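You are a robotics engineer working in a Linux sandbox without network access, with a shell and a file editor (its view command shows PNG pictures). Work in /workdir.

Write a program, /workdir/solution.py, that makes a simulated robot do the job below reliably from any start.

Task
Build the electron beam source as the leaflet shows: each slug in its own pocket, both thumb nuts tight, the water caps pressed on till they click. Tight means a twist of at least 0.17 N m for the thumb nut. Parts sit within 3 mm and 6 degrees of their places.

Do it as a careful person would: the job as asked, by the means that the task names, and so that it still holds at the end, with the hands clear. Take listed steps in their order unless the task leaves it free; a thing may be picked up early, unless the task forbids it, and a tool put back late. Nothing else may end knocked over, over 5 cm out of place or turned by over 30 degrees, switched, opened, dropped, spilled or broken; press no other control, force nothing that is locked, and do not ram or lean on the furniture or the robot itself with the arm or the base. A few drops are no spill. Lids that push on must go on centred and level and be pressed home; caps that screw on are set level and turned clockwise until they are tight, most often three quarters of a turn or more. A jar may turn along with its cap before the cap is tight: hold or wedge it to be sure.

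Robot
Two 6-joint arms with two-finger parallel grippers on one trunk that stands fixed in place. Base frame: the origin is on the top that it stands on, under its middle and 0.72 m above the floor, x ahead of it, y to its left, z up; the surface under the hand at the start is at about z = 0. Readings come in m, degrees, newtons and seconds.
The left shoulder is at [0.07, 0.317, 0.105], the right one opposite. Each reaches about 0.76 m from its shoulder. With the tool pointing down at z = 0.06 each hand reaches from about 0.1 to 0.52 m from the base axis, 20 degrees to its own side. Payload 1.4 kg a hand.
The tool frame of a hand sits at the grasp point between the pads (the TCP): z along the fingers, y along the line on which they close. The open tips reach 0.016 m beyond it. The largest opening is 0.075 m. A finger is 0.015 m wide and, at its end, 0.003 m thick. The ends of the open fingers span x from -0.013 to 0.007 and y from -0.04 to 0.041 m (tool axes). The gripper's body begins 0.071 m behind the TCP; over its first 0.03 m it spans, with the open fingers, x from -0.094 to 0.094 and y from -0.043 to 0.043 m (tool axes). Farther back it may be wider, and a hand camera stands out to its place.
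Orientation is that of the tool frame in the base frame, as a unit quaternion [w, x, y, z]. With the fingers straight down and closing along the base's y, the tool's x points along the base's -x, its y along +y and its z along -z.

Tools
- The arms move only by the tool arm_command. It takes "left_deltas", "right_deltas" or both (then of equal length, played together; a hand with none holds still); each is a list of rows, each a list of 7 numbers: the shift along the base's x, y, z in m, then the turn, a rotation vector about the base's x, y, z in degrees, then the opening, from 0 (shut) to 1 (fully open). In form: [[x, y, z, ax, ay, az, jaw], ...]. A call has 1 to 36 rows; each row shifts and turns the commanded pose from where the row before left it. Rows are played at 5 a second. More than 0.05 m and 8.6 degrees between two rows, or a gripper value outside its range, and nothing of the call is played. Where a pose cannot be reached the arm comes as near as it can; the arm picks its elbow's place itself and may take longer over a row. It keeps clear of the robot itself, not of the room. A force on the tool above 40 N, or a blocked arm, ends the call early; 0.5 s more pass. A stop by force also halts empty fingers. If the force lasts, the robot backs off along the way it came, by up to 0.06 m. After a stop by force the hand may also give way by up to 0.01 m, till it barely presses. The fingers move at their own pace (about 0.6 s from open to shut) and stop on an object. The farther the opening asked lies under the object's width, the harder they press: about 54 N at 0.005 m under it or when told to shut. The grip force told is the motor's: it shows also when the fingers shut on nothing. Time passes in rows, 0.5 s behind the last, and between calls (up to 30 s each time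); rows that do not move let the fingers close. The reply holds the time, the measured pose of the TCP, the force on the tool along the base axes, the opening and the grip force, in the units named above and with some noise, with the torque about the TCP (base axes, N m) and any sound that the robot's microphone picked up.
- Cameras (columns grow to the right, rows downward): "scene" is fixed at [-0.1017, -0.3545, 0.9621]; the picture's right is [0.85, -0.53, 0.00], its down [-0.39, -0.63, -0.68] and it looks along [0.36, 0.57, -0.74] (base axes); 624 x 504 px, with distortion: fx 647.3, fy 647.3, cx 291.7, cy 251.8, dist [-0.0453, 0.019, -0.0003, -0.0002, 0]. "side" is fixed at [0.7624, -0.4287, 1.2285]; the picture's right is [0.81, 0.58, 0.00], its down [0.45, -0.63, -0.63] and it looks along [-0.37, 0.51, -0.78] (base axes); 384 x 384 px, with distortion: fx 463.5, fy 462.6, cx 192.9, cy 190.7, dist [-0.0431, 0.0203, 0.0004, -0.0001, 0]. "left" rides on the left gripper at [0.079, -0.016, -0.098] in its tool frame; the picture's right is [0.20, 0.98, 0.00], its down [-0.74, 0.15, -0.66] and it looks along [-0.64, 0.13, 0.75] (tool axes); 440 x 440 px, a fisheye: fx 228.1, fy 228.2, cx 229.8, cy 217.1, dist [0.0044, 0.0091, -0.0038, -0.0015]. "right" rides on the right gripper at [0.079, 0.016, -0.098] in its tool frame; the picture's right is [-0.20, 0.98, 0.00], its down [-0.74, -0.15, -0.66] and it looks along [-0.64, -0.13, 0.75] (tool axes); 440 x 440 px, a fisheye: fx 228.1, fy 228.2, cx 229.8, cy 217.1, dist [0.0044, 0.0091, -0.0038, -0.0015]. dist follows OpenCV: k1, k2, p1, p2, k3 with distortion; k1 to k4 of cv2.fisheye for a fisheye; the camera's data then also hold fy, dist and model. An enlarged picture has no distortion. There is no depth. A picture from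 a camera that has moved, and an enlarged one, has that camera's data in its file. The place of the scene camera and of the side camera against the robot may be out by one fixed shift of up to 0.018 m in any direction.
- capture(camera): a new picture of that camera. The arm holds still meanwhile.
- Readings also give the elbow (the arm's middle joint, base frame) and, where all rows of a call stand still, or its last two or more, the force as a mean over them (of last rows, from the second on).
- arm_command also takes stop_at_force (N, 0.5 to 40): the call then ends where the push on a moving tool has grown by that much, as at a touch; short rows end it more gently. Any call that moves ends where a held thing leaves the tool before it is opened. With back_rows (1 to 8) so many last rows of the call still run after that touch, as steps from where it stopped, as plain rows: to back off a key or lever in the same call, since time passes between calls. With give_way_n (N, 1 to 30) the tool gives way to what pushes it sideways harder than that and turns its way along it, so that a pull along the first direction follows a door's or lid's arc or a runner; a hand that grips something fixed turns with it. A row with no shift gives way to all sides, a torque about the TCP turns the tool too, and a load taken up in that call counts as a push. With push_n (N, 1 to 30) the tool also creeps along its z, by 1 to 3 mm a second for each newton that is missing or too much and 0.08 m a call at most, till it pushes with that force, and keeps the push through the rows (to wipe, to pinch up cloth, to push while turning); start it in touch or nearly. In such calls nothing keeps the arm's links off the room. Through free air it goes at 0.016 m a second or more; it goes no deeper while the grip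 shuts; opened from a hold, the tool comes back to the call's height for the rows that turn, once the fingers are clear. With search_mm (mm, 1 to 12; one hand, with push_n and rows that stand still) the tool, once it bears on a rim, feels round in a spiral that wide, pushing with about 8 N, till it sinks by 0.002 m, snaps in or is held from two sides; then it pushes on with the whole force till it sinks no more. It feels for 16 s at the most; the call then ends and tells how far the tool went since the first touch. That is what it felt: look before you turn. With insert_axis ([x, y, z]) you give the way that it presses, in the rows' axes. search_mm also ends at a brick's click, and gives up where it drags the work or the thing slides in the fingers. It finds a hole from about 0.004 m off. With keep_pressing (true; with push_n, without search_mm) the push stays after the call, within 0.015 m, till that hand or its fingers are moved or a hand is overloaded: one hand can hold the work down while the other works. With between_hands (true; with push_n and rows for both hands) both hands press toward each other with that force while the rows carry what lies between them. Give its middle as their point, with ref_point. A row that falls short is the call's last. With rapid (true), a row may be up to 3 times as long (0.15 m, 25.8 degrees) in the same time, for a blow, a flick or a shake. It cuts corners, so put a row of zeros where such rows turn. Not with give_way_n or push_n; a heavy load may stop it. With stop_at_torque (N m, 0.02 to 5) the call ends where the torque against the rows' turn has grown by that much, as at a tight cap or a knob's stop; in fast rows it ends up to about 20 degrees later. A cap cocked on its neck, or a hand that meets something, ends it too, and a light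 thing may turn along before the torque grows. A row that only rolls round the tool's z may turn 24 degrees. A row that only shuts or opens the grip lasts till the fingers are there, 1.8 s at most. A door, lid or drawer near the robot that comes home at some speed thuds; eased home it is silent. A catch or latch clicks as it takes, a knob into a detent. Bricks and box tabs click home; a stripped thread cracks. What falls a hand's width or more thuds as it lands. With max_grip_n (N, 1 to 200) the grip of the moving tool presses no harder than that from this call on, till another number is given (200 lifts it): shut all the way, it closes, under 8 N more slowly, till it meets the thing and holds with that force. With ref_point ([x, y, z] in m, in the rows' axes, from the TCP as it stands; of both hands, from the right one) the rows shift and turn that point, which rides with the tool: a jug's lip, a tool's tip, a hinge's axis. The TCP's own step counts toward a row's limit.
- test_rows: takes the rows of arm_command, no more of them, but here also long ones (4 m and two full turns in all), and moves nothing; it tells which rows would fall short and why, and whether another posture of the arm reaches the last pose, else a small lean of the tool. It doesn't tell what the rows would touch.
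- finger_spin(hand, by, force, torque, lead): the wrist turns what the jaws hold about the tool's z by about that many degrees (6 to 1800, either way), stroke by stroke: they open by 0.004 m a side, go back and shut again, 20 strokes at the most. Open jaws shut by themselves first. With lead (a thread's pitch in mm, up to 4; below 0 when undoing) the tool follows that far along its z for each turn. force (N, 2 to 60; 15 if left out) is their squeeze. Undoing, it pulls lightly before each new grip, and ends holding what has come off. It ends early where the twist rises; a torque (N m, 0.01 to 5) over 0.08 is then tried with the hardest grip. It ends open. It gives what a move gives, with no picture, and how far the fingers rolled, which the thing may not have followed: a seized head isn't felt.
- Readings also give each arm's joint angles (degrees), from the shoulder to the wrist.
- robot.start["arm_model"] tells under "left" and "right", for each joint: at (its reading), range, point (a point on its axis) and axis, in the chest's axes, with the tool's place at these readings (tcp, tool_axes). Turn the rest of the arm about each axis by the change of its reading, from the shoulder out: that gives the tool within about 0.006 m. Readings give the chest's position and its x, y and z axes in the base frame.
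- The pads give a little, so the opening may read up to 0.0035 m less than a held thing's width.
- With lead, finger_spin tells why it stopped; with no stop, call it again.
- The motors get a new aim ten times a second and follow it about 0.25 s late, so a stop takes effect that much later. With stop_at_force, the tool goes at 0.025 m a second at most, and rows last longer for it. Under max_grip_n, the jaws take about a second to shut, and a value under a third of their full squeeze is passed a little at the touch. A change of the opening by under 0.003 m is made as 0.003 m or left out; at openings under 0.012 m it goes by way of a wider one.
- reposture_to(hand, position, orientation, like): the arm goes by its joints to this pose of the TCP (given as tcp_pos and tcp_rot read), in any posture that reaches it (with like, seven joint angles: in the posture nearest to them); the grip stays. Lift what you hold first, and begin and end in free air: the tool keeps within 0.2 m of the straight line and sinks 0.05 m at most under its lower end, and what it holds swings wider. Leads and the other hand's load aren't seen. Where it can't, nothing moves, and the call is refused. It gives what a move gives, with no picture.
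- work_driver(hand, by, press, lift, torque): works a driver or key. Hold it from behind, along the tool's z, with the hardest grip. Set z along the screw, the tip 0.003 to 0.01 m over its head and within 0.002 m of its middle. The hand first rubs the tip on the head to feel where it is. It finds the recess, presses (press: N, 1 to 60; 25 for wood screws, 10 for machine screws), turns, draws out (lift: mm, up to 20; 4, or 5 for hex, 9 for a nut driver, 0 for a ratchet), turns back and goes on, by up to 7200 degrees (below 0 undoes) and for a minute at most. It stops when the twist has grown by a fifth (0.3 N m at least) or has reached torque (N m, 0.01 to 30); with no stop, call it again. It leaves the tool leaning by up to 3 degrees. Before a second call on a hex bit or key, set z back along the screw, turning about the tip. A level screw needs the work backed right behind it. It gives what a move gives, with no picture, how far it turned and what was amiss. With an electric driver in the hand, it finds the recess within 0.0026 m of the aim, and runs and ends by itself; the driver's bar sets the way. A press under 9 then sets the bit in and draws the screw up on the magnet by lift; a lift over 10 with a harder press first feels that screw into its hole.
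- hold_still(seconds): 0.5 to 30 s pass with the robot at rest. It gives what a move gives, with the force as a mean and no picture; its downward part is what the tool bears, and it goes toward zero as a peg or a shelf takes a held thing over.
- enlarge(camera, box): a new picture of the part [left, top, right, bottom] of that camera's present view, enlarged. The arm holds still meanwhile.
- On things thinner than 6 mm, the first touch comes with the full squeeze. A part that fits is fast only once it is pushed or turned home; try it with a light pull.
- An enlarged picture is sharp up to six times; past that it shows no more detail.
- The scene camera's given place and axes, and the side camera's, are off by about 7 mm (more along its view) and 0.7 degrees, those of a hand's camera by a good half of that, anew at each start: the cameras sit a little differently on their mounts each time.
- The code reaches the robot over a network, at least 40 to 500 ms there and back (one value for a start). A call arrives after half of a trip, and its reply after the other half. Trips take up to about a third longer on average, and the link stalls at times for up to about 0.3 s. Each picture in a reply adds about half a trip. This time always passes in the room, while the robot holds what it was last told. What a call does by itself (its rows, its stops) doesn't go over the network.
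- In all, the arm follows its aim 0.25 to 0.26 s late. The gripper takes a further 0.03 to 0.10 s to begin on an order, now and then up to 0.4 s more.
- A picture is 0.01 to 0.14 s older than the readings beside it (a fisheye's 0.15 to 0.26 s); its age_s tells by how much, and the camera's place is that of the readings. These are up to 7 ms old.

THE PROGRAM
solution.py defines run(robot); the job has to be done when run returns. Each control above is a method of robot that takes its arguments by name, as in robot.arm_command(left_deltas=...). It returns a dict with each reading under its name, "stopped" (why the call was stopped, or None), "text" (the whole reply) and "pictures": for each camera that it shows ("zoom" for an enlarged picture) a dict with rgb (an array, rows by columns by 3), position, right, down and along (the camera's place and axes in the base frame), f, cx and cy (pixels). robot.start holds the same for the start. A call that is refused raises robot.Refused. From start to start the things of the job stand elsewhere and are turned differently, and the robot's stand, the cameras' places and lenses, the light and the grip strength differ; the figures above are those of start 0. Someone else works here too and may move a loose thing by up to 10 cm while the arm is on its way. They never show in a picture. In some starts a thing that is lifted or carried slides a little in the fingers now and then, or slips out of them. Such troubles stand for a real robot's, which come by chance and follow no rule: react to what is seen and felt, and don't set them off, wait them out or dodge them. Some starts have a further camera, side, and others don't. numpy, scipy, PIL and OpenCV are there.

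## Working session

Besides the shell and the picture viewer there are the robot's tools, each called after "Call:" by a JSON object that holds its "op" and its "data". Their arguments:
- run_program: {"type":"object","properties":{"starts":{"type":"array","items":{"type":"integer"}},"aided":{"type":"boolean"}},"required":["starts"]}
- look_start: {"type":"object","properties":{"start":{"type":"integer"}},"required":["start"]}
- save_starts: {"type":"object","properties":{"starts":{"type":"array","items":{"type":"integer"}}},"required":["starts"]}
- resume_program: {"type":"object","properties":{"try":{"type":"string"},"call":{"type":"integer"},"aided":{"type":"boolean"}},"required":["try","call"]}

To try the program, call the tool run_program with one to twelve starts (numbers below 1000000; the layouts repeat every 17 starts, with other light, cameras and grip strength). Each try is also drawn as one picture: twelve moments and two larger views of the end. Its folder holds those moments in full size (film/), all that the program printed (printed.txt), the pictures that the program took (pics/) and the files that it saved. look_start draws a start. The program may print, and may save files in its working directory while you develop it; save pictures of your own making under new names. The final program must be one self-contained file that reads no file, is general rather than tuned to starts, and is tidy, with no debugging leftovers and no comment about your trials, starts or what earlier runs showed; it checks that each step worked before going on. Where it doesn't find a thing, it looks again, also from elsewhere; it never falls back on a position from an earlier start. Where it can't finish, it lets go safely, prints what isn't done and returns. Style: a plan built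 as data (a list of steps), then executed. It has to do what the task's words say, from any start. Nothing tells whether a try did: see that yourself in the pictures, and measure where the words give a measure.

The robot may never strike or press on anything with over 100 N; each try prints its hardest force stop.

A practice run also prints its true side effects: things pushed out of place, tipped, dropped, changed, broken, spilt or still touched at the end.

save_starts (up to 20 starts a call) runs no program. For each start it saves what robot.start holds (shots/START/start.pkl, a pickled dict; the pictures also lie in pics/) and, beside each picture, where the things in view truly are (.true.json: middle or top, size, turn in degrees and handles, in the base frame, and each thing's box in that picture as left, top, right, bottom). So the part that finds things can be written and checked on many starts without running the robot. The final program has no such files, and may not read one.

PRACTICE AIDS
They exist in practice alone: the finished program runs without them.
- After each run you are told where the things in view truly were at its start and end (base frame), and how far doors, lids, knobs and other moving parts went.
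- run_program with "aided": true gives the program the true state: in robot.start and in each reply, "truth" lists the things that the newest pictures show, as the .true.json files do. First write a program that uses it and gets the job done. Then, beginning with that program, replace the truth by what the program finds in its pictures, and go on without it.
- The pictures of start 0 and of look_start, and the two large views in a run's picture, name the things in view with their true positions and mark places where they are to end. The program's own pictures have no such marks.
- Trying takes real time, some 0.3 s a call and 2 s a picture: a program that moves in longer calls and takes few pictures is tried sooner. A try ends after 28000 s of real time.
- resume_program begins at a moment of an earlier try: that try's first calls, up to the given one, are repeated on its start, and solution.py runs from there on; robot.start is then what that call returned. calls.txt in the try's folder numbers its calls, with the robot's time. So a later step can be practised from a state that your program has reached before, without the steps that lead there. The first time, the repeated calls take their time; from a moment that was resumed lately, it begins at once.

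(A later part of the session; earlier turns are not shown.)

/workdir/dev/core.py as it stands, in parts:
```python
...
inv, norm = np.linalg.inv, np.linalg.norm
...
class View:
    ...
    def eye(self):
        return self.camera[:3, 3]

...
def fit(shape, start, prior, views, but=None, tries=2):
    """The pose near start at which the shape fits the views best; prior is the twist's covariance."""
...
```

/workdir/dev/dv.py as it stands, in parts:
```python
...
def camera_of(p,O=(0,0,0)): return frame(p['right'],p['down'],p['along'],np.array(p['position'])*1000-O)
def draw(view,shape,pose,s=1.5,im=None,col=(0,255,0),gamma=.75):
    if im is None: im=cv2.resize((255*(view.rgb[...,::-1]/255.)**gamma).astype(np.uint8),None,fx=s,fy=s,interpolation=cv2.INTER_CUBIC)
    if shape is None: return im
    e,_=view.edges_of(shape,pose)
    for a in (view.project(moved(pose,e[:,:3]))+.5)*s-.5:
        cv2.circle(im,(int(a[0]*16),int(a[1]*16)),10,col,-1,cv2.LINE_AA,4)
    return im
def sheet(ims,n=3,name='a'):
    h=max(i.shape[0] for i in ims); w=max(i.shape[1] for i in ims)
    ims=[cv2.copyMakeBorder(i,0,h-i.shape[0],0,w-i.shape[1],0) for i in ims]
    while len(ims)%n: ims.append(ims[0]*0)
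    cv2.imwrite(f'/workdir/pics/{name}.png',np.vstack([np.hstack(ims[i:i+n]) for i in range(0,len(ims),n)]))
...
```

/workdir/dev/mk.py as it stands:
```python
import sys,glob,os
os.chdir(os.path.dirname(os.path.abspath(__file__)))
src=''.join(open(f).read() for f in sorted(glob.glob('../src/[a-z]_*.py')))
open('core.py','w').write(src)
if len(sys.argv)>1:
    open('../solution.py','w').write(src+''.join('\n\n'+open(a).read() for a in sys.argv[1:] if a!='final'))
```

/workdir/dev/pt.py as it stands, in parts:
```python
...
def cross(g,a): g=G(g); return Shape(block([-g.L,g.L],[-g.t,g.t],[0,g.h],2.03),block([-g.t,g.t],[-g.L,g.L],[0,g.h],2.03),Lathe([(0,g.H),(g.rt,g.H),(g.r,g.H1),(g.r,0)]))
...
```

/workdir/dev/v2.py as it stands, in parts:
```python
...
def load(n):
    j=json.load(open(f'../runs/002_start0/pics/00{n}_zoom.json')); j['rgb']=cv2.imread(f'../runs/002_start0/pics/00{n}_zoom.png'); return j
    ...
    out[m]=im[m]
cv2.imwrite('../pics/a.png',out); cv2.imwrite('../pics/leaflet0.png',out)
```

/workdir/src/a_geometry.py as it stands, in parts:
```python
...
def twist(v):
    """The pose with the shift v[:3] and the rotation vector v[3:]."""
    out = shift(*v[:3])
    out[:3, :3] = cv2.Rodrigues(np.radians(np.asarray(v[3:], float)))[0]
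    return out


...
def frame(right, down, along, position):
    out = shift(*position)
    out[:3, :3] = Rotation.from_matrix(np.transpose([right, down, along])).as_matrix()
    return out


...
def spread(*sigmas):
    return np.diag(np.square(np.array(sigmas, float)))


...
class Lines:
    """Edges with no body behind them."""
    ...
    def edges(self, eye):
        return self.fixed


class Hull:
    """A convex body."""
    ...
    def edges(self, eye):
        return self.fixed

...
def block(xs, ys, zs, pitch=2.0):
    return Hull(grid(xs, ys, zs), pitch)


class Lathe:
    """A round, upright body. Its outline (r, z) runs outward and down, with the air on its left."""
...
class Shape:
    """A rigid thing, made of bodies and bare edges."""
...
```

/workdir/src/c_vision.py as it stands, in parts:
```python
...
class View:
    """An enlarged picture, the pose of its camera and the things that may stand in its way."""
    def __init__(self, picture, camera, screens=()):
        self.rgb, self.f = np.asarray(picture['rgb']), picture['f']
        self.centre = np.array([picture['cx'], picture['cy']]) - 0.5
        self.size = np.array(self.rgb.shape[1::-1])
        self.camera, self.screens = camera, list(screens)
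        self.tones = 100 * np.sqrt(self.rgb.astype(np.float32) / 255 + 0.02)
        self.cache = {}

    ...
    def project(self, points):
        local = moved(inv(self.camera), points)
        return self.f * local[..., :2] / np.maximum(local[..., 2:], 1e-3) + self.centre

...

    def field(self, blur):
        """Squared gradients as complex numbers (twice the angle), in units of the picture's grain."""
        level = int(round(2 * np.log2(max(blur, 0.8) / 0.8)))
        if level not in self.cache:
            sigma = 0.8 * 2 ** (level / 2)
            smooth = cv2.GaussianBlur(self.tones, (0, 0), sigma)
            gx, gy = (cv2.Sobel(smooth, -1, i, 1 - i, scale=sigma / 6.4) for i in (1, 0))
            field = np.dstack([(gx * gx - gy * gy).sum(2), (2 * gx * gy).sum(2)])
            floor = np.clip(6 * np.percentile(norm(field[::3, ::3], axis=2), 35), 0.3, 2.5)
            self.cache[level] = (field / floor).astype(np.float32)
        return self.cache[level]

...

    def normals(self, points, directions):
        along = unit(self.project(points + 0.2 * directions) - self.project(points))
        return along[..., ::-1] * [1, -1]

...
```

View /workdir/pics/a.png

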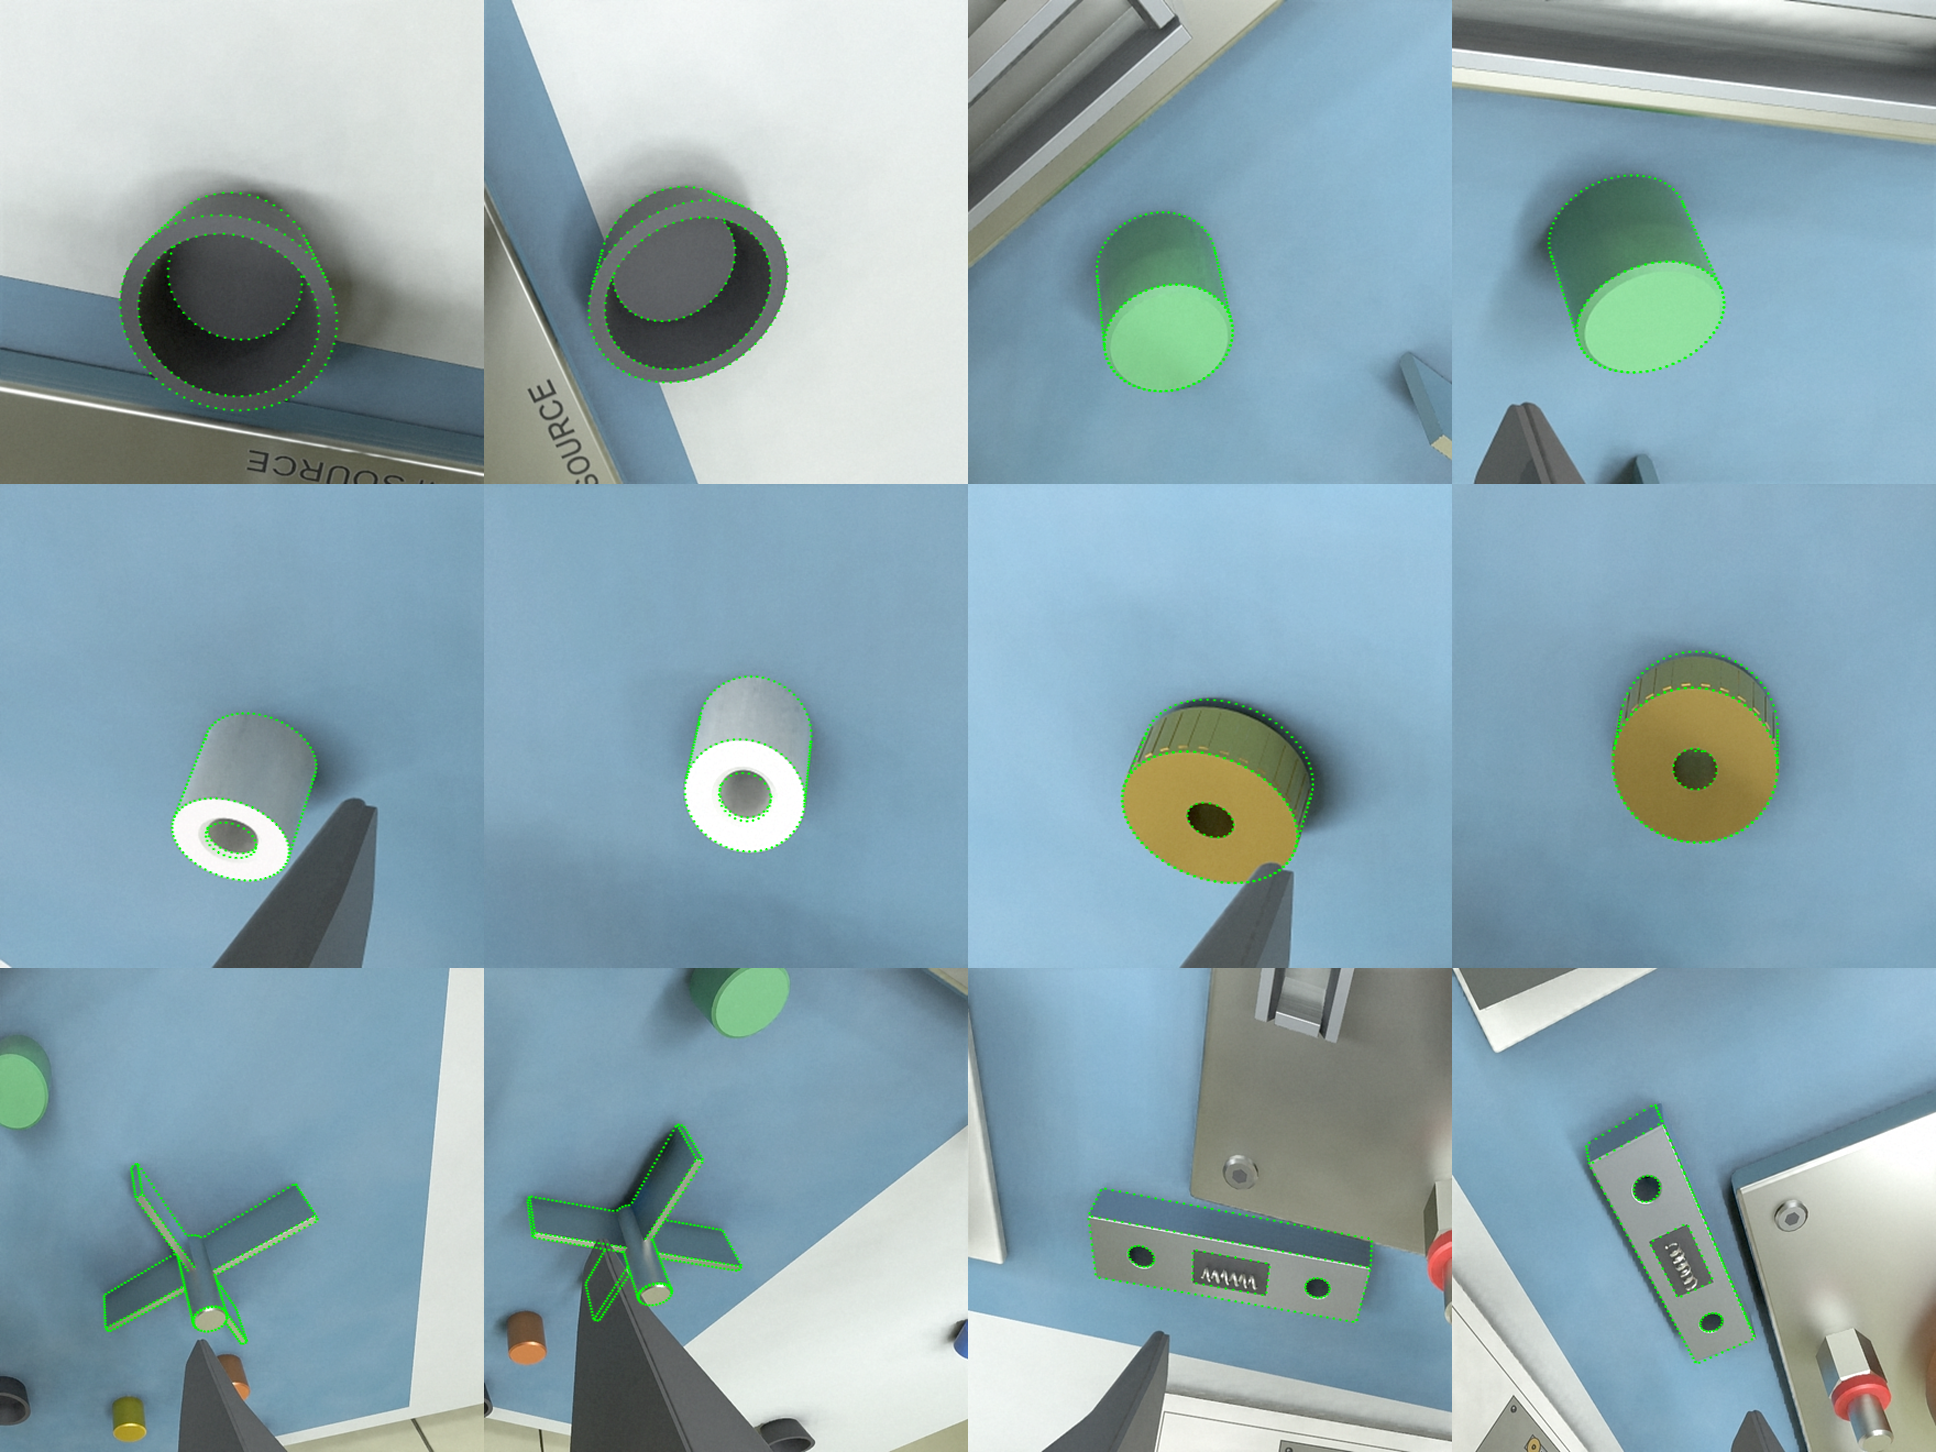

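```bash
cd /workdir/dev; cat > fg0.py <<'E'
from dv import *
from scipy.optimize import least_squares
D,F=pickle.load(open('../runs/006_start0/d.pkl','rb'))
ML=frame([.2027,.9792,0],[-.7376,.1527,-.6577],[-.644,.1333,.7533],(78.1,-15.2,-97.5))
v=View(F[0]['z'],ML)
W={0:75.1,2:37.8,4:9.5,5:0}
pts=dict(tip_out=[(0,-1,151,110),(0,1,489,170),(2,-1,871-638,125),(2,1,1053-638,157),(4,-1,1570-1276,136),(4,1,1634-1276,148)],
 kink_out=[(0,-1,95,182),(0,1,537,247),(2,-1,830-638,202),(2,1,1090-638,237),(4,-1,264,215),(4,1,386,225),(5,-1,293,220),(5,1,360,222)],
 corner=[(2,-1,650-638,378),(2,1,1225-638,412),(4,-1,119,400),(4,1,494,400),(5,-1,165,400),(5,1,464,393)],
 base=[(4,-1,106,445),(4,1,516,490),(5,-1,153,445),(5,1,487,478),(2,1,1252-638,500)],
 base_in=[(0,-1,5,425),(2,-1,790-638,438),(4,-1,1537-1276,460),(4,1,407,485),(2,1,1142-638,492),(5,1,366,478)],
 far_kink=[(0,1,461,205),(2,1,1033-638,190),(4,1,338,180)],
 tip_far=[(0,1,474,170),(2,1,1042-638,157),(4,1,1623-1276,147),(0,-1,162,114),(2,-1,881-638,128)])
for k,L in pts.items():
    f=lambda x:np.concatenate([v.project(np.array([[x[0],s*(W[i]/2+x[1]),x[2]]]))[0]-(np.array([a,b])+.5)/1.45+.5 for i,s,a,b in L])
    s=least_squares(f,[0,0,0.]); print(k,s.x,np.abs(s.fun).max().round(1))
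E
python fg0.py
```

```text
tip_out [7.51 0.3  5.04] 10.8
kink_out [  6.76   5.03 -18.16] 13.2
corner [  4.85  21.17 -53.08] 15.4
base [  7.33  20.78 -63.59] 3.6
base_in [  9.51   2.64 -64.54] 25.3
far_kink [-13.63   4.49  19.08] 2.0
tip_far [ 6.56 -2.02  5.79] 10.4
```

```bash
cd /workdir/dev; cat >> fg0.py <<'E'
K=list(pts)
def f(x):
    v.camera=ML@twist(x[:6])
    return np.concatenate([v.project(np.array([[x[6+3*j],s*(W[i]/2+x[7+3*j]),x[8+3*j]]]))[0]-(np.array([a,b])+.5)/1.45+.5 for j,k in enumerate(K) for i,s,a,b in pts[k]]+[x[:3]/3,x[3:6]/.5])
s=least_squares(f,np.zeros(6+3*len(K)),loss='soft_l1'); print(s.x[:6],(ML@twist(s.x[:6]))[:3,3]); i=0
for j,k in enumerate(K): n=2*len(pts[k]); print(k,s.x[6+3*j:9+3*j],s.fun[i:i+n].round(1)); i+=n
E
python fg0.py | tail -8; python cal3.py 2>&1 | grep " o \|start err"
```

```text
[-1.42 -0.2  -0.17  0.1  -0.66 -0.29] [ 78.07 -16.64 -97.5 ]
tip_out [-1.03  2.86 17.38] [-0.3  0.6  0.1 -0.1  0.   0.2  0.1 -0.  -0.1 -0.1 -0.4 -0.7]
kink_out [-0.39  7.24 -9.94] [ 0.1 -0.1  0.1  3.3  1.4 -3.1 -0.2  0.9  1.7 -4.2 -1.   1.8 -1.8 -5.   1.2  1.4]
corner [ -4.66  23.85 -49.24] [13.3 -0.5 -6.1 20.5  8.1 -7.6  1.3 22.1 -1.2 -5.   2.5 24.6]
base [ -0.51  23.29 -59.82] [ 6.1 -0.2  2.5 -1.5 -0.8  2.6  0.6  4.5 -1.7 -1.6]
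base_in [  3.83   4.42 -61.93] [-9.8  4.7 -2.4  7.3  0.7  0.4 -3.8 -6.6 -0.2 -3.9  0.1 -4.3]
far_kink [-14.25   1.34  20.11] [ 0.6 -2.2 -1.7  0.2  0.4  0.9]
tip_far [-3.4   0.81 20.09] [ 1.  -0.6 -0.7 -0.3 -0.4 -0.2 -0.   0.5 -0.7  0.4]
(1, 'left') o 274 [0.14 0.12 0.11 0.65 0.48 0.7 ] dq [ 0.61 -0.24  0.68  2.99  0.05 -1.3 ] cam [ 0.38  0.14 -0.03 -1.44  1.34  0.49] [11.63 -3.22 -4.7 ]
    start err [-3.58  1.46 -3.23]
(1, 'right') o 272 [0.16 0.2  0.17 0.7  0.69 1.1 ] dq [ 0.03  0.35 -0.14  2.43 -0.43 -0.11] cam [-0.06 -0.21 -0.12  2.16  3.12 -4.7 ] [ 7.37 -0.29 -5.34]
    start err [-2.08 -1.32 -4.72]
(4, 'left') o 246 [0.24 0.17 0.16 0.49 0.41 0.49] dq [ 0.13 -0.04 -0.08  0.33 -0.48 -2.06] cam [ 0.26 -0.43  0.19 -5.71 -2.64  1.65] [ 0.53 -1.37 -3.69]
    start err [-0.53 -0.39 -2.92]
(2, 'left') o 306 [0.15 0.16 0.13 0.74 0.55 0.9 ] dq [ 0.54  0.06  0.51 -0.59 -0.39 -1.61] cam [-0.34 -0.66  0.11  2.48 -1.93  0.75] [-3.58 -3.12 -3.01]
    start err [-2.99  0.15 -5.63]
(2, 'right') o 333 [0.15 0.15 0.16 0.73 0.59 0.76] dq [-0.28 -0.2   0.06  1.64  1.02 -1.5 ] cam [ 0.03 -0.    0.12  6.48 -1.22 -1.85] [ 5.39 -1.98 -5.53]
    start err [-1.78  0.46 -3.28]
```

```bash
cd /workdir/src; cat > b_models.py <<'E'
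# ------------------------------------------------------------------------------- the kit's shapes

POCKETS = {(a, b): (15.0 + 25 * a, 25.0 * b) for a in (1, -1) for b in (1, -1)}
STUDS = {side: (-93.0, 26.0 * side) for side in (1, -1)}
NIPPLES = {side: (100.0, 35.0 * side) for side in (1, -1)}
SLOTS = {side: (15.0, 85.0 * side) for side in (1, -1)}


def loop(xs, ys, z):
    return [(xs[i], ys[j], z) for i, j in ((0, 0), (1, 0), (1, 1), (0, 1), (0, 0))]


def ring(x, y, z, radius, count=12):
    return [(x + radius * np.cos(a), y + radius * np.sin(a), z) for a in np.linspace(0, 2 * np.pi, count + 1)]


def plate_shape():
    pieces = [block([-118.8, 118.8], [-104.4, 104.4], [0, 9.9], None),
              Lines(loop([-118.8, 118.8], [-104.4, 104.4], 9.9), pitch=4),
              Lathe([(0, 40), (59.8, 40), (59.8, 10)], 15, 0, 3)]
    for (a, b), (x, y) in POCKETS.items():
        pieces += [Lathe([(0, 40.5), (14.55, 40.5), (16.9, 49.65), (21.5, 49.65), (22.4, 40.2)], x, y, 2.5),
                   Lathe([(0, 12), (4.3, 12), (4.3, 10)], 107 * a, 92.1 * b, 3)]
    for x, y in STUDS.values():
        pieces.append(Lathe([(0, 53.9), (1.8, 53.9), (2.9, 52.9), (2.9, 10)], x, y, 2))
    for x, y in NIPPLES.values():
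        pieces += [Lathe([(0, 54.9), (3.8, 54.9), (4.85, 53.7), (4.85, 37.8), (8.4, 37.8), (8.4, 34)], x, y, 2),
                   Lathe([(0, 34), (9, 34), (9, 10)], x, y, None)]
    for x, y in SLOTS.values():
        pieces += [block([x - 49.5, x + 49.5], [y - 8.45, y + 8.45], [10, 24.5], 4),
                   Lines(*[[(x - 45, y + side, 24.5), (x + 45, y + side, 24.5)] for side in (5.9, -5.9)], pitch=4)]
    return Shape(*pieces)


PLATE = plate_shape()
E
cd ../dev; python mk.py; cat >> dv.py <<'E'
def oproj(p,c):
    m=p.get('model'); fy=p.get('fy',p['f'])
    if m=='fisheye':
        r=np.hypot(c[...,0],c[...,1])+1e-12; th=np.arctan2(r,c[...,2]); k=p['dist']
        s=th*(1+k[0]*th**2+k[1]*th**4+k[2]*th**6+k[3]*th**8)/r; x,y=c[...,0]*s,c[...,1]*s
    else:
        x,y=c[...,0]/c[...,2],c[...,1]/c[...,2]
        if m=='radial':
            k=p['dist']; r2=x*x+y*y; s=1+k[0]*r2+k[1]*r2**2+k[4]*r2**3
            x,y=x*s+2*k[2]*x*y+k[3]*(r2+2*x*x), y*s+k[2]*(r2+2*y*y)+2*k[3]*x*y
    return np.stack([p['f']*x+p['cx'],fy*y+p['cy']],-1)
def fake(p,f=None,c=None,size=None):
    f=f or p['f']; size=size or p['rgb'].shape[1::-1]; c=(p['cx'],p['cy']) if c is None else c
    x,y=np.meshgrid(np.arange(size[0])+.5,np.arange(size[1])+.5); u=(oproj(p,np.dstack([(x-c[0])/f,(y-c[1])/f,1+0*x]))-.5).astype(np.float32)
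    return dict(rgb=cv2.remap(p['rgb'],u,None,cv2.INTER_CUBIC),f=f,cx=c[0],cy=c[1],**{k:p[k] for k in('position','right','down','along')})
def shot(i):
    st=pickle.load(open(f'/workdir/shots/{i}/start.pkl','rb')); T={}
    for cam in st['pictures']:
        for t in json.load(open(f'/workdir/shots/{i}/pics/000_{cam}.true.json'))['things']: T[tuple(t['centre'])]=t
    T=list(T.values()); pole=max([t['centre'] for t in T if t['name']=='pole piece'],key=lambda c:c[1])
    return st,T,np.array([pole[0]*1000-110,pole[1]*1000+180,0])
E
cat > sc.py <<'E'
from dv import *
out={}; ims=[]
for i in range(17):
    st,T,O=shot(i)
    for cam in ('scene','side'):
        if cam not in st['pictures']: continue
        p=fake(st['pictures'][cam]); v=View(p,camera_of(p,O)); e=v.eye
        A=np.eye(6); A[:3,3:]=np.radians(np.cross(np.eye(3),e)).T*-1
        f=fit(PLATE,np.eye(4),spread(15,15,12,.7,.7,.7),[v]); v.camera=inv(f.pose)@v.camera
        out[i,cam]=(p,v.camera,O); print(i,cam,O[:2],round(f.score,2),p['f'],v.eye.round())
        if cam=='scene':
            im=draw(v,None,None,1); im=cv2.resize(im,(480,int(480*im.shape[0]/im.shape[1]))); cv2.putText(im,str(i),(5,25),0,.8,(0,255,255),2); ims.append(im[:400])
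pickle.dump(out,open('sc.pkl','wb')); sheet(ims[1:],4)
E
python sc.py
```

```text
0 scene [345. 325.] 0.74 647.3 [-437. -688.  961.]
0 side [345. 325.] 0.69 463.5 [ 428. -759. 1235.]
1 scene [345.  25.] 0.79 594.5 [679. -69. 704.]
1 side [345.  25.] 0.64 396.7 [-353.  -75. 1084.]
2 scene [345. -75.] 0.71 595.1 [482. -18. 960.]
2 side [345. -75.] 0.67 431.7 [-495.  358.  962.]
3 scene [345. -75.] 0.72 614.3 [ 545. -173.  853.]
3 side [345. -75.] 0.39 490.4 [-975. -764.  681.]
4 scene [345. 225.] 0.62 625.8 [651.  47. 845.]
4 side [345. 225.] 0.66 434.8 [-571. -721.  757.]
5 scene [345. -25.] 0.77 545.8 [702. -65. 628.]
5 side [345. -25.] 0.34 461.9 [-543. -882.  951.]
6 scene [295. -25.] 0.73 554.9 [ 561. -204.  872.]
6 side [295. -25.] 0.62 406.2 [-452. -201. 1110.]
7 scene [345. 225.] 0.72 596.2 [ 616. -280.  791.]
7 side [345. 225.] 0.64 478.6 [-472. -496.  962.]
8 scene [345. -75.] 0.74 525.4 [ 509. -153.  864.]
8 side [345. -75.] 0.61 386.1 [-362.  -57. 1075.]
9 scene [345. 225.] 0.6 288.0 [-440. -184.  623.]
9 side [345. 225.] 0.56 490.4 [ 664.   13. 1218.]
10 scene [295. 175.] 0.68 675.2 [-442. -636.  788.]
10 side [295. 175.] 0.62 352.7 [634. 147. 825.]
11 scene [245. -75.] 0.67 256.7 [-316.   83.  604.]
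11 side [245. -75.] 0.67 393.4 [ 381. -319.  885.]
12 scene [345. -75.] 0.76 562.6 [657. 298. 689.]
12 side [345. -75.] 0.39 490.4 [-1194. -1818.   848.]
13 scene [295. -75.] 0.72 558.6 [ 546. -129.  814.]
13 side [295. -75.] 0.62 393.6 [-374.  105. 1045.]
14 scene [345. 325.] 0.69 584.3 [-361. -638.  973.]
14 side [345. 325.] 0.73 400.5 [ 532. -154.  981.]
15 scene [345.  25.] 0.75 526.7 [ 632. -135.  797.]
15 side [345.  25.] 0.42 490.4 [-657. -884.  999.]
16 scene [345.  25.] 0.7 527.8 [504. -46. 870.]
16 side [345.  25.] 0.54 490.4 [-485. -740. 1144.]
```

View /workdir/pics/a.png

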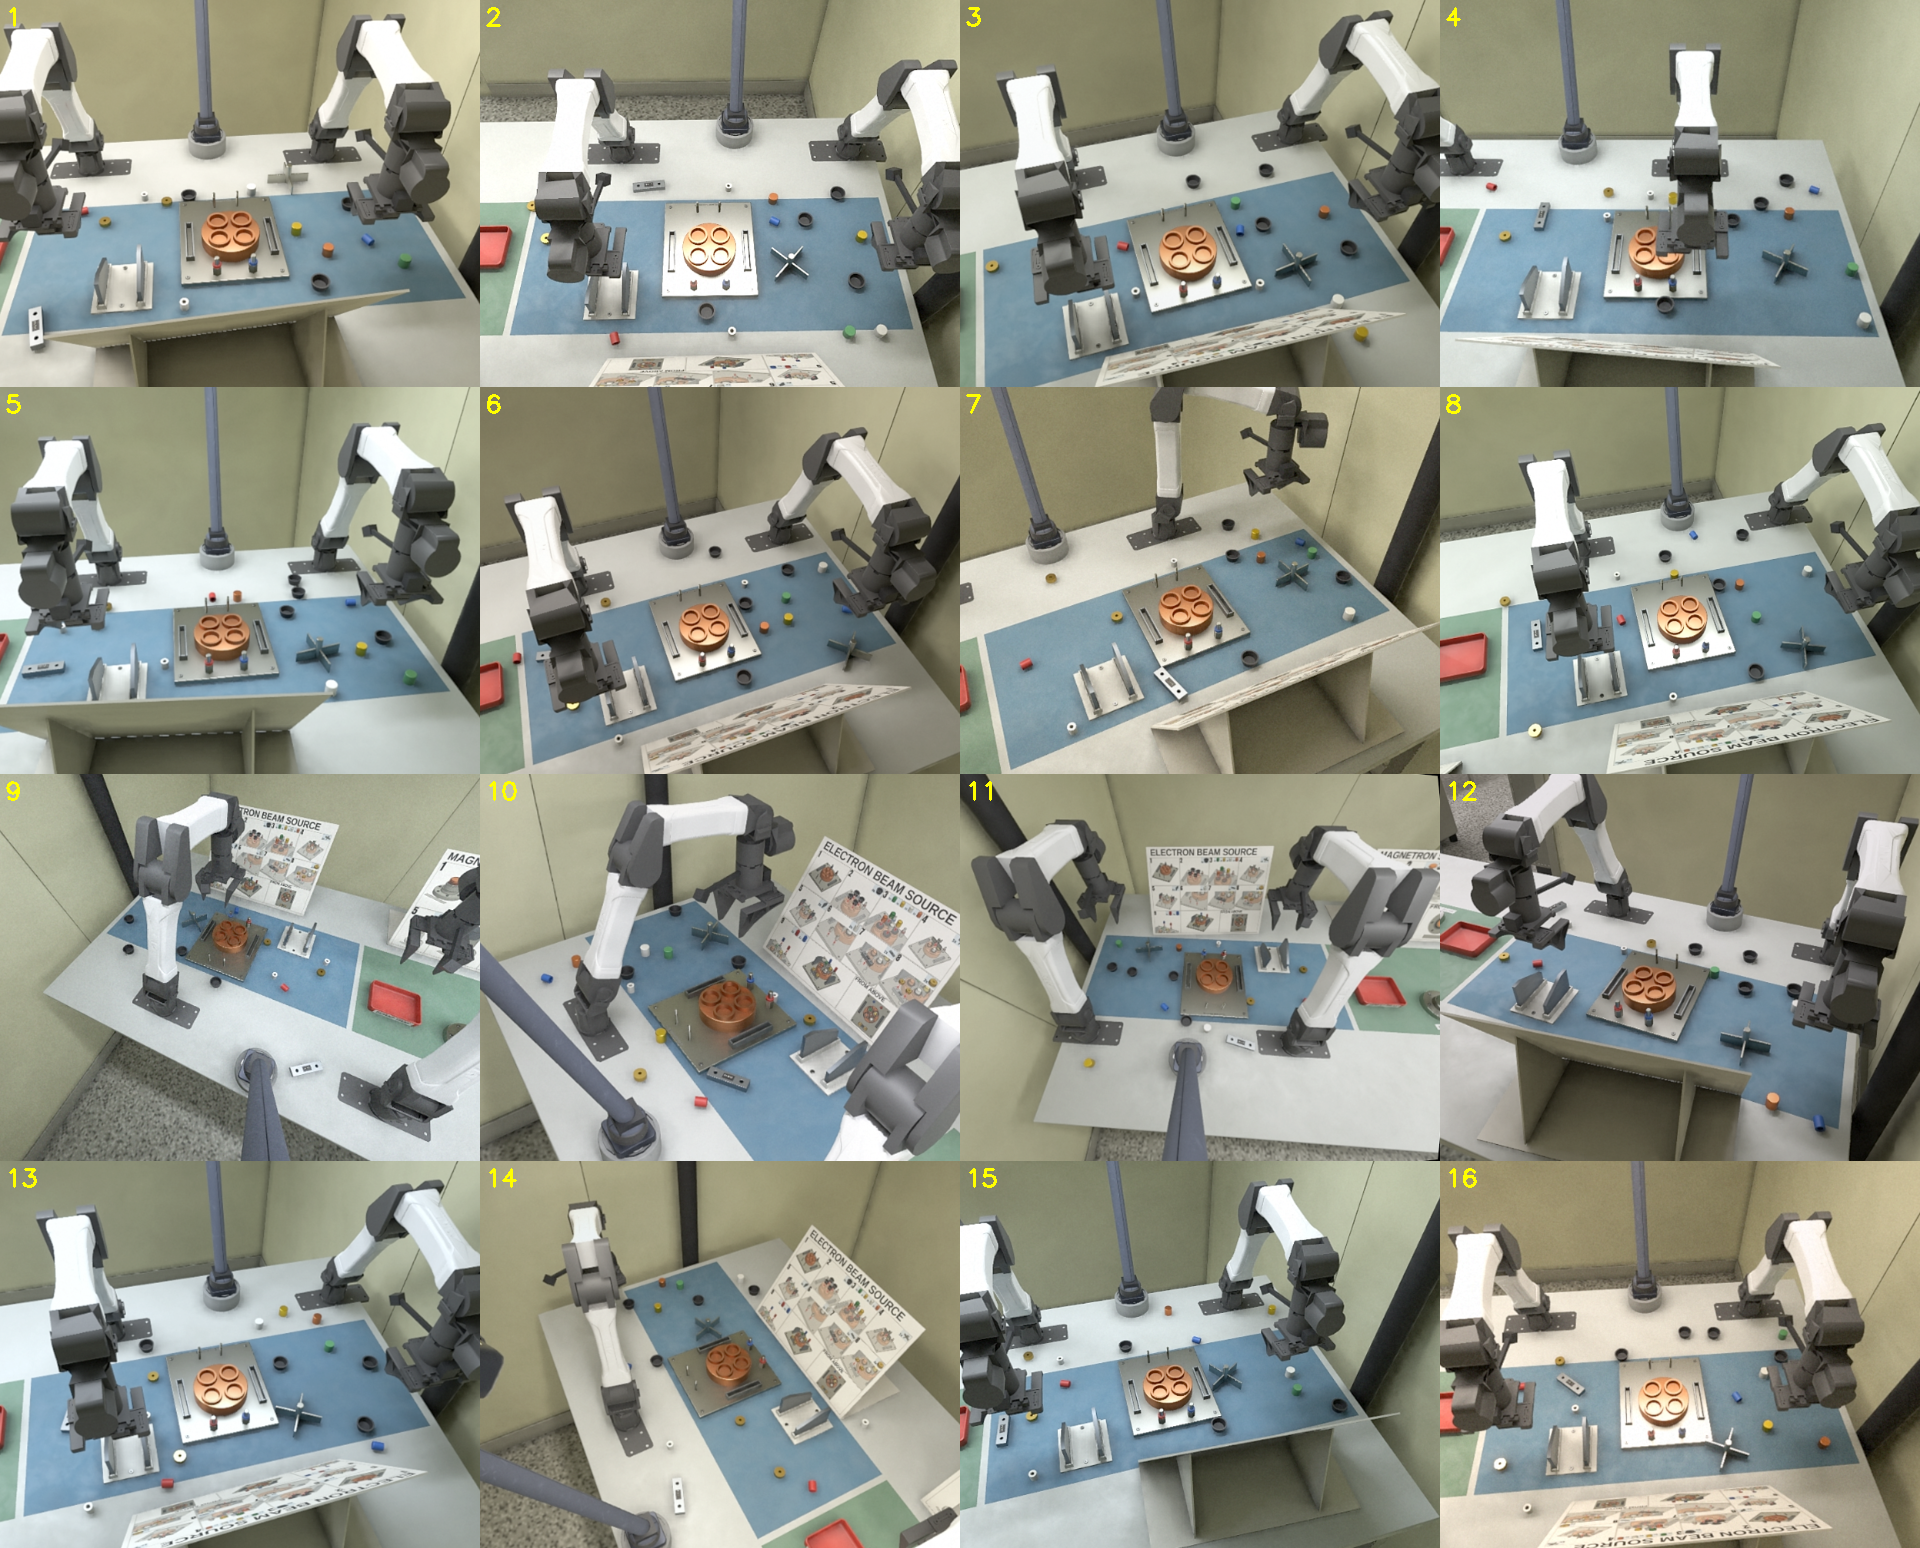

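```bash
cd /workdir/dev; cat > wl.py <<'E'
from dv import *
S=pickle.load(open('sc.pkl','rb')); ims=[]
def rect(key,f,a,b):
    p,C,O=S[key]; v=View(p,C); A,B=np.meshgrid(a,b); u=v.project(f(A,B)).astype(np.float32)
    return cv2.remap((255*(p['rgb'][...,::-1]/255.)**.6).astype(np.uint8),u,None,cv2.INTER_CUBIC)
for key in ((2,'scene'),(9,'scene'),(11,'scene'),(2,'side'),(14,'side'),(9,'side')):
    a=np.arange(200,900,2.); b=np.arange(-1300,100,2.)
    im=rect(key,lambda A,B:np.dstack([B,A,0*A-720]),a,b)
    for k in range(200,900,100): im[::5,(k-200)//2]=(0,0,255); cv2.putText(im,str(k),((k-200)//2,12),0,.4,(0,255,255))
    ims.append(im)
top=np.hstack(ims); ims=[]
for key in ((0,'scene'),(14,'scene'),(10,'scene'),(9,'scene'),(11,'scene'),(12,'scene')):
    a=np.arange(300,650,1.); b=np.arange(-100,300,1.)
    im=rect(key,lambda A,B:np.dstack([B,A,0*A]),a,b)
    for k in range(300,650,50): im[::5,(k-300)]=(0,0,255); cv2.putText(im,str(k),((k-300),12),0,.4,(0,255,255))
    for k in range(-100,300,50): im[k+100,::5]=(0,0,255); cv2.putText(im,str(k),(0,k+100),0,.4,(0,255,255))
    ims.append(im)
cv2.imwrite('../pics/a.png',cv2.resize(np.vstack([top,np.hstack(ims)]),None,fx=.9,fy=.9))
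E
python wl.py
```

```text
(no output)
```

View /workdir/pics/a.png

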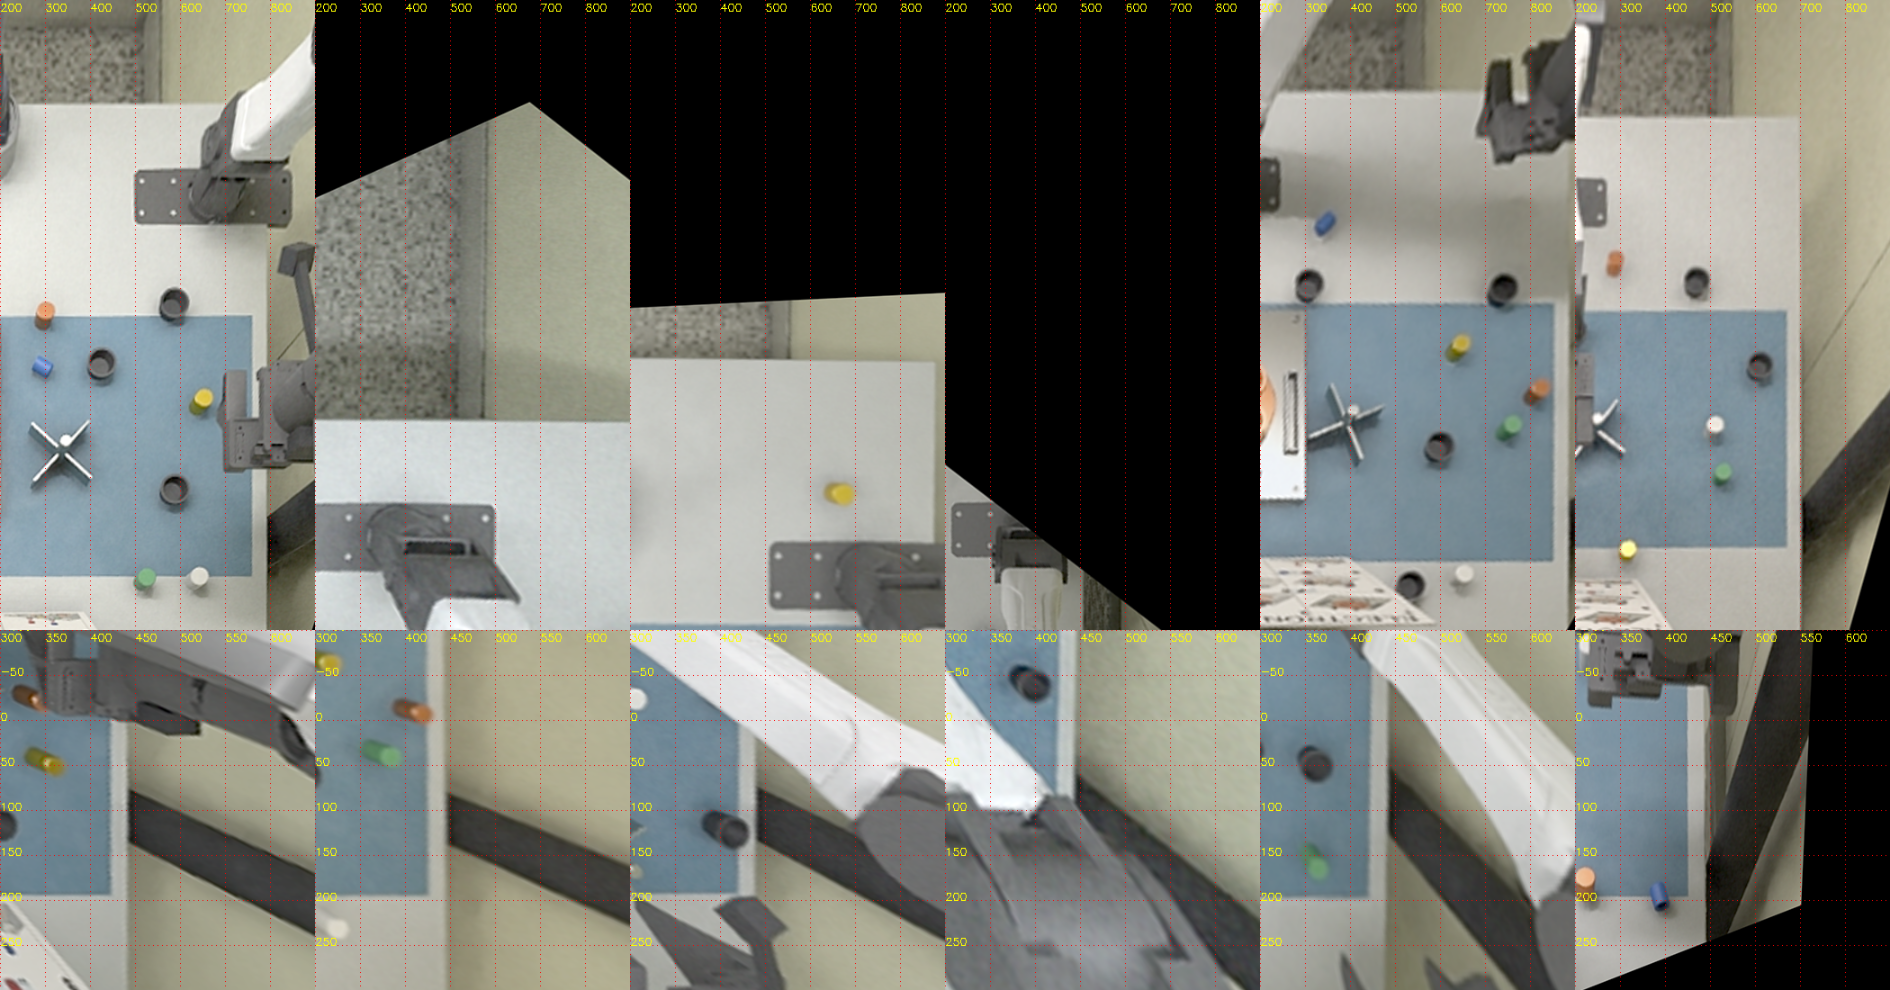

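```bash
cd /workdir/src; python - <<'E'
s=open('c_vision.py').read()
old=s[s.index("    def field(self, blur):"):s.index("    def normals(self")]
new='''    def field(self, blur, soft):
        """Squared gradients, at twice their angle, in units of the picture's grain (soft: under 1)."""
        level = int(round(2 * np.log2(max(blur, 0.8) / 0.8)))
        if (level, soft) not in self.cache:
            if soft:
                field = self.field(blur, False)
                field = field / (1 + norm(field, axis=2, keepdims=True))
            else:
                sigma = 0.8 * 2 ** (level / 2)
                smooth = cv2.GaussianBlur(self.tones, (0, 0), sigma)
                gx, gy = (cv2.Sobel(smooth, -1, i, 1 - i, scale=sigma / 6.4) for i in (1, 0))
                field = np.dstack([(gx * gx - gy * gy).sum(2), (2 * gx * gy).sum(2)])
                field /= np.clip(6 * np.percentile(norm(field[::3, ::3], axis=2), 35), 0.3, 2.5) * sigma ** 0.5
            self.cache[level, soft] = field
        return self.cache[level, soft]

    def across(self, pixels, normals, blur, soft=False):
        """How strongly edges with these normals show at these pixels."""
        flat = pixels.reshape(len(pixels), -1, 2).astype(np.float32)
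        found = np.vstack([cv2.remap(self.field(blur, soft), flat[i:i + 30000], None, cv2.INTER_LINEAR)
                           for i in range(0, len(flat), 30000)]).reshape(pixels.shape)
        nx, ny = normals[..., 0], normals[..., 1]
        return found[..., 0] * (nx * nx - ny * ny) + found[..., 1] * 2 * nx * ny

    def sweep(self, edges, spots, tolerance):
        """How well the edges show when they are shifted to each of the spots."""
        turn = self.camera[:3, :3].astype(np.float32)
        spots, ways = (spots - self.eye).astype(np.float32) @ turn, edges[:, 3:6].astype(np.float32) @ turn
        x, y, z = (spots[:, k, None] + edges[:, :3].astype(np.float32) @ turn[:, k] for k in range(3))
        z = np.maximum(z, 1)
        x, y = x / z, y / z
        nx, ny = ways[:, 1] - y * ways[:, 2], x * ways[:, 2] - ways[:, 0]
        pixels = np.stack([x, y], -1) * np.float32(self.f) + self.centre.astype(np.float32)
        blur = tolerance * self.f / np.median(norm(spots[::17], axis=1))
        return (self.across(pixels, np.stack([nx, ny], -1), blur, True) / (nx * nx + ny * ny + 1e-6)).mean(1)

'''
s=s.replace(old,new).replace("picture['cy']]) - 0.5","picture['cy']]) - 0.4")
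open('c_vision.py','w').write(s)
E
cd ../dev; python mk.py; cat > lf.py <<'E'
from dv import *
S=pickle.load(open('sc.pkl','rb'))
def build(g,a=None):
    g=type('g',(),g); P=lambda y,s:(s*np.sin(np.radians(g.lean)),y,g.z0+s*np.cos(np.radians(g.lean)))
    L=[[P(g.W,0),P(g.W,g.H),P(-g.W,g.H),P(-g.W,0),P(g.W,0)]]+[[P(g.w,s),P(-g.w,s)] for s in (g.s0,g.s1,g.s2,g.s3)]+[[P(y,g.s0),P(y,g.s3)] for y in(g.w,-g.w)]
    return Shape(Lines(*L[:1],pitch=8.1),Hull([np.add(P(y,s),(d,0,0)) for y in(g.W,-g.W) for s in(0,g.H) for d in(0,3)],None))
par=dict(lean=25,z0=2,W=205,H=305,w=196,s0=8,s1=100,s2=190,s3=275)
C={(0,'scene'):None,(9,'scene'):None}
ims=[]
for key in ((0,'scene'),(9,'scene'),(10,'scene'),(11,'scene'),(14,'scene'),(7,'scene')):
    p,C,O=S[key]; v=View(p,C); ims.append(draw(v,None,None,1))
    for k in range(0,700,50):
        ims[-1][::6,k:k+1]=(0,0,255); ims[-1][k:k+1,::6]=(0,0,255)
sheet(ims)
E
python lf.py
```

```text
(no output)
```

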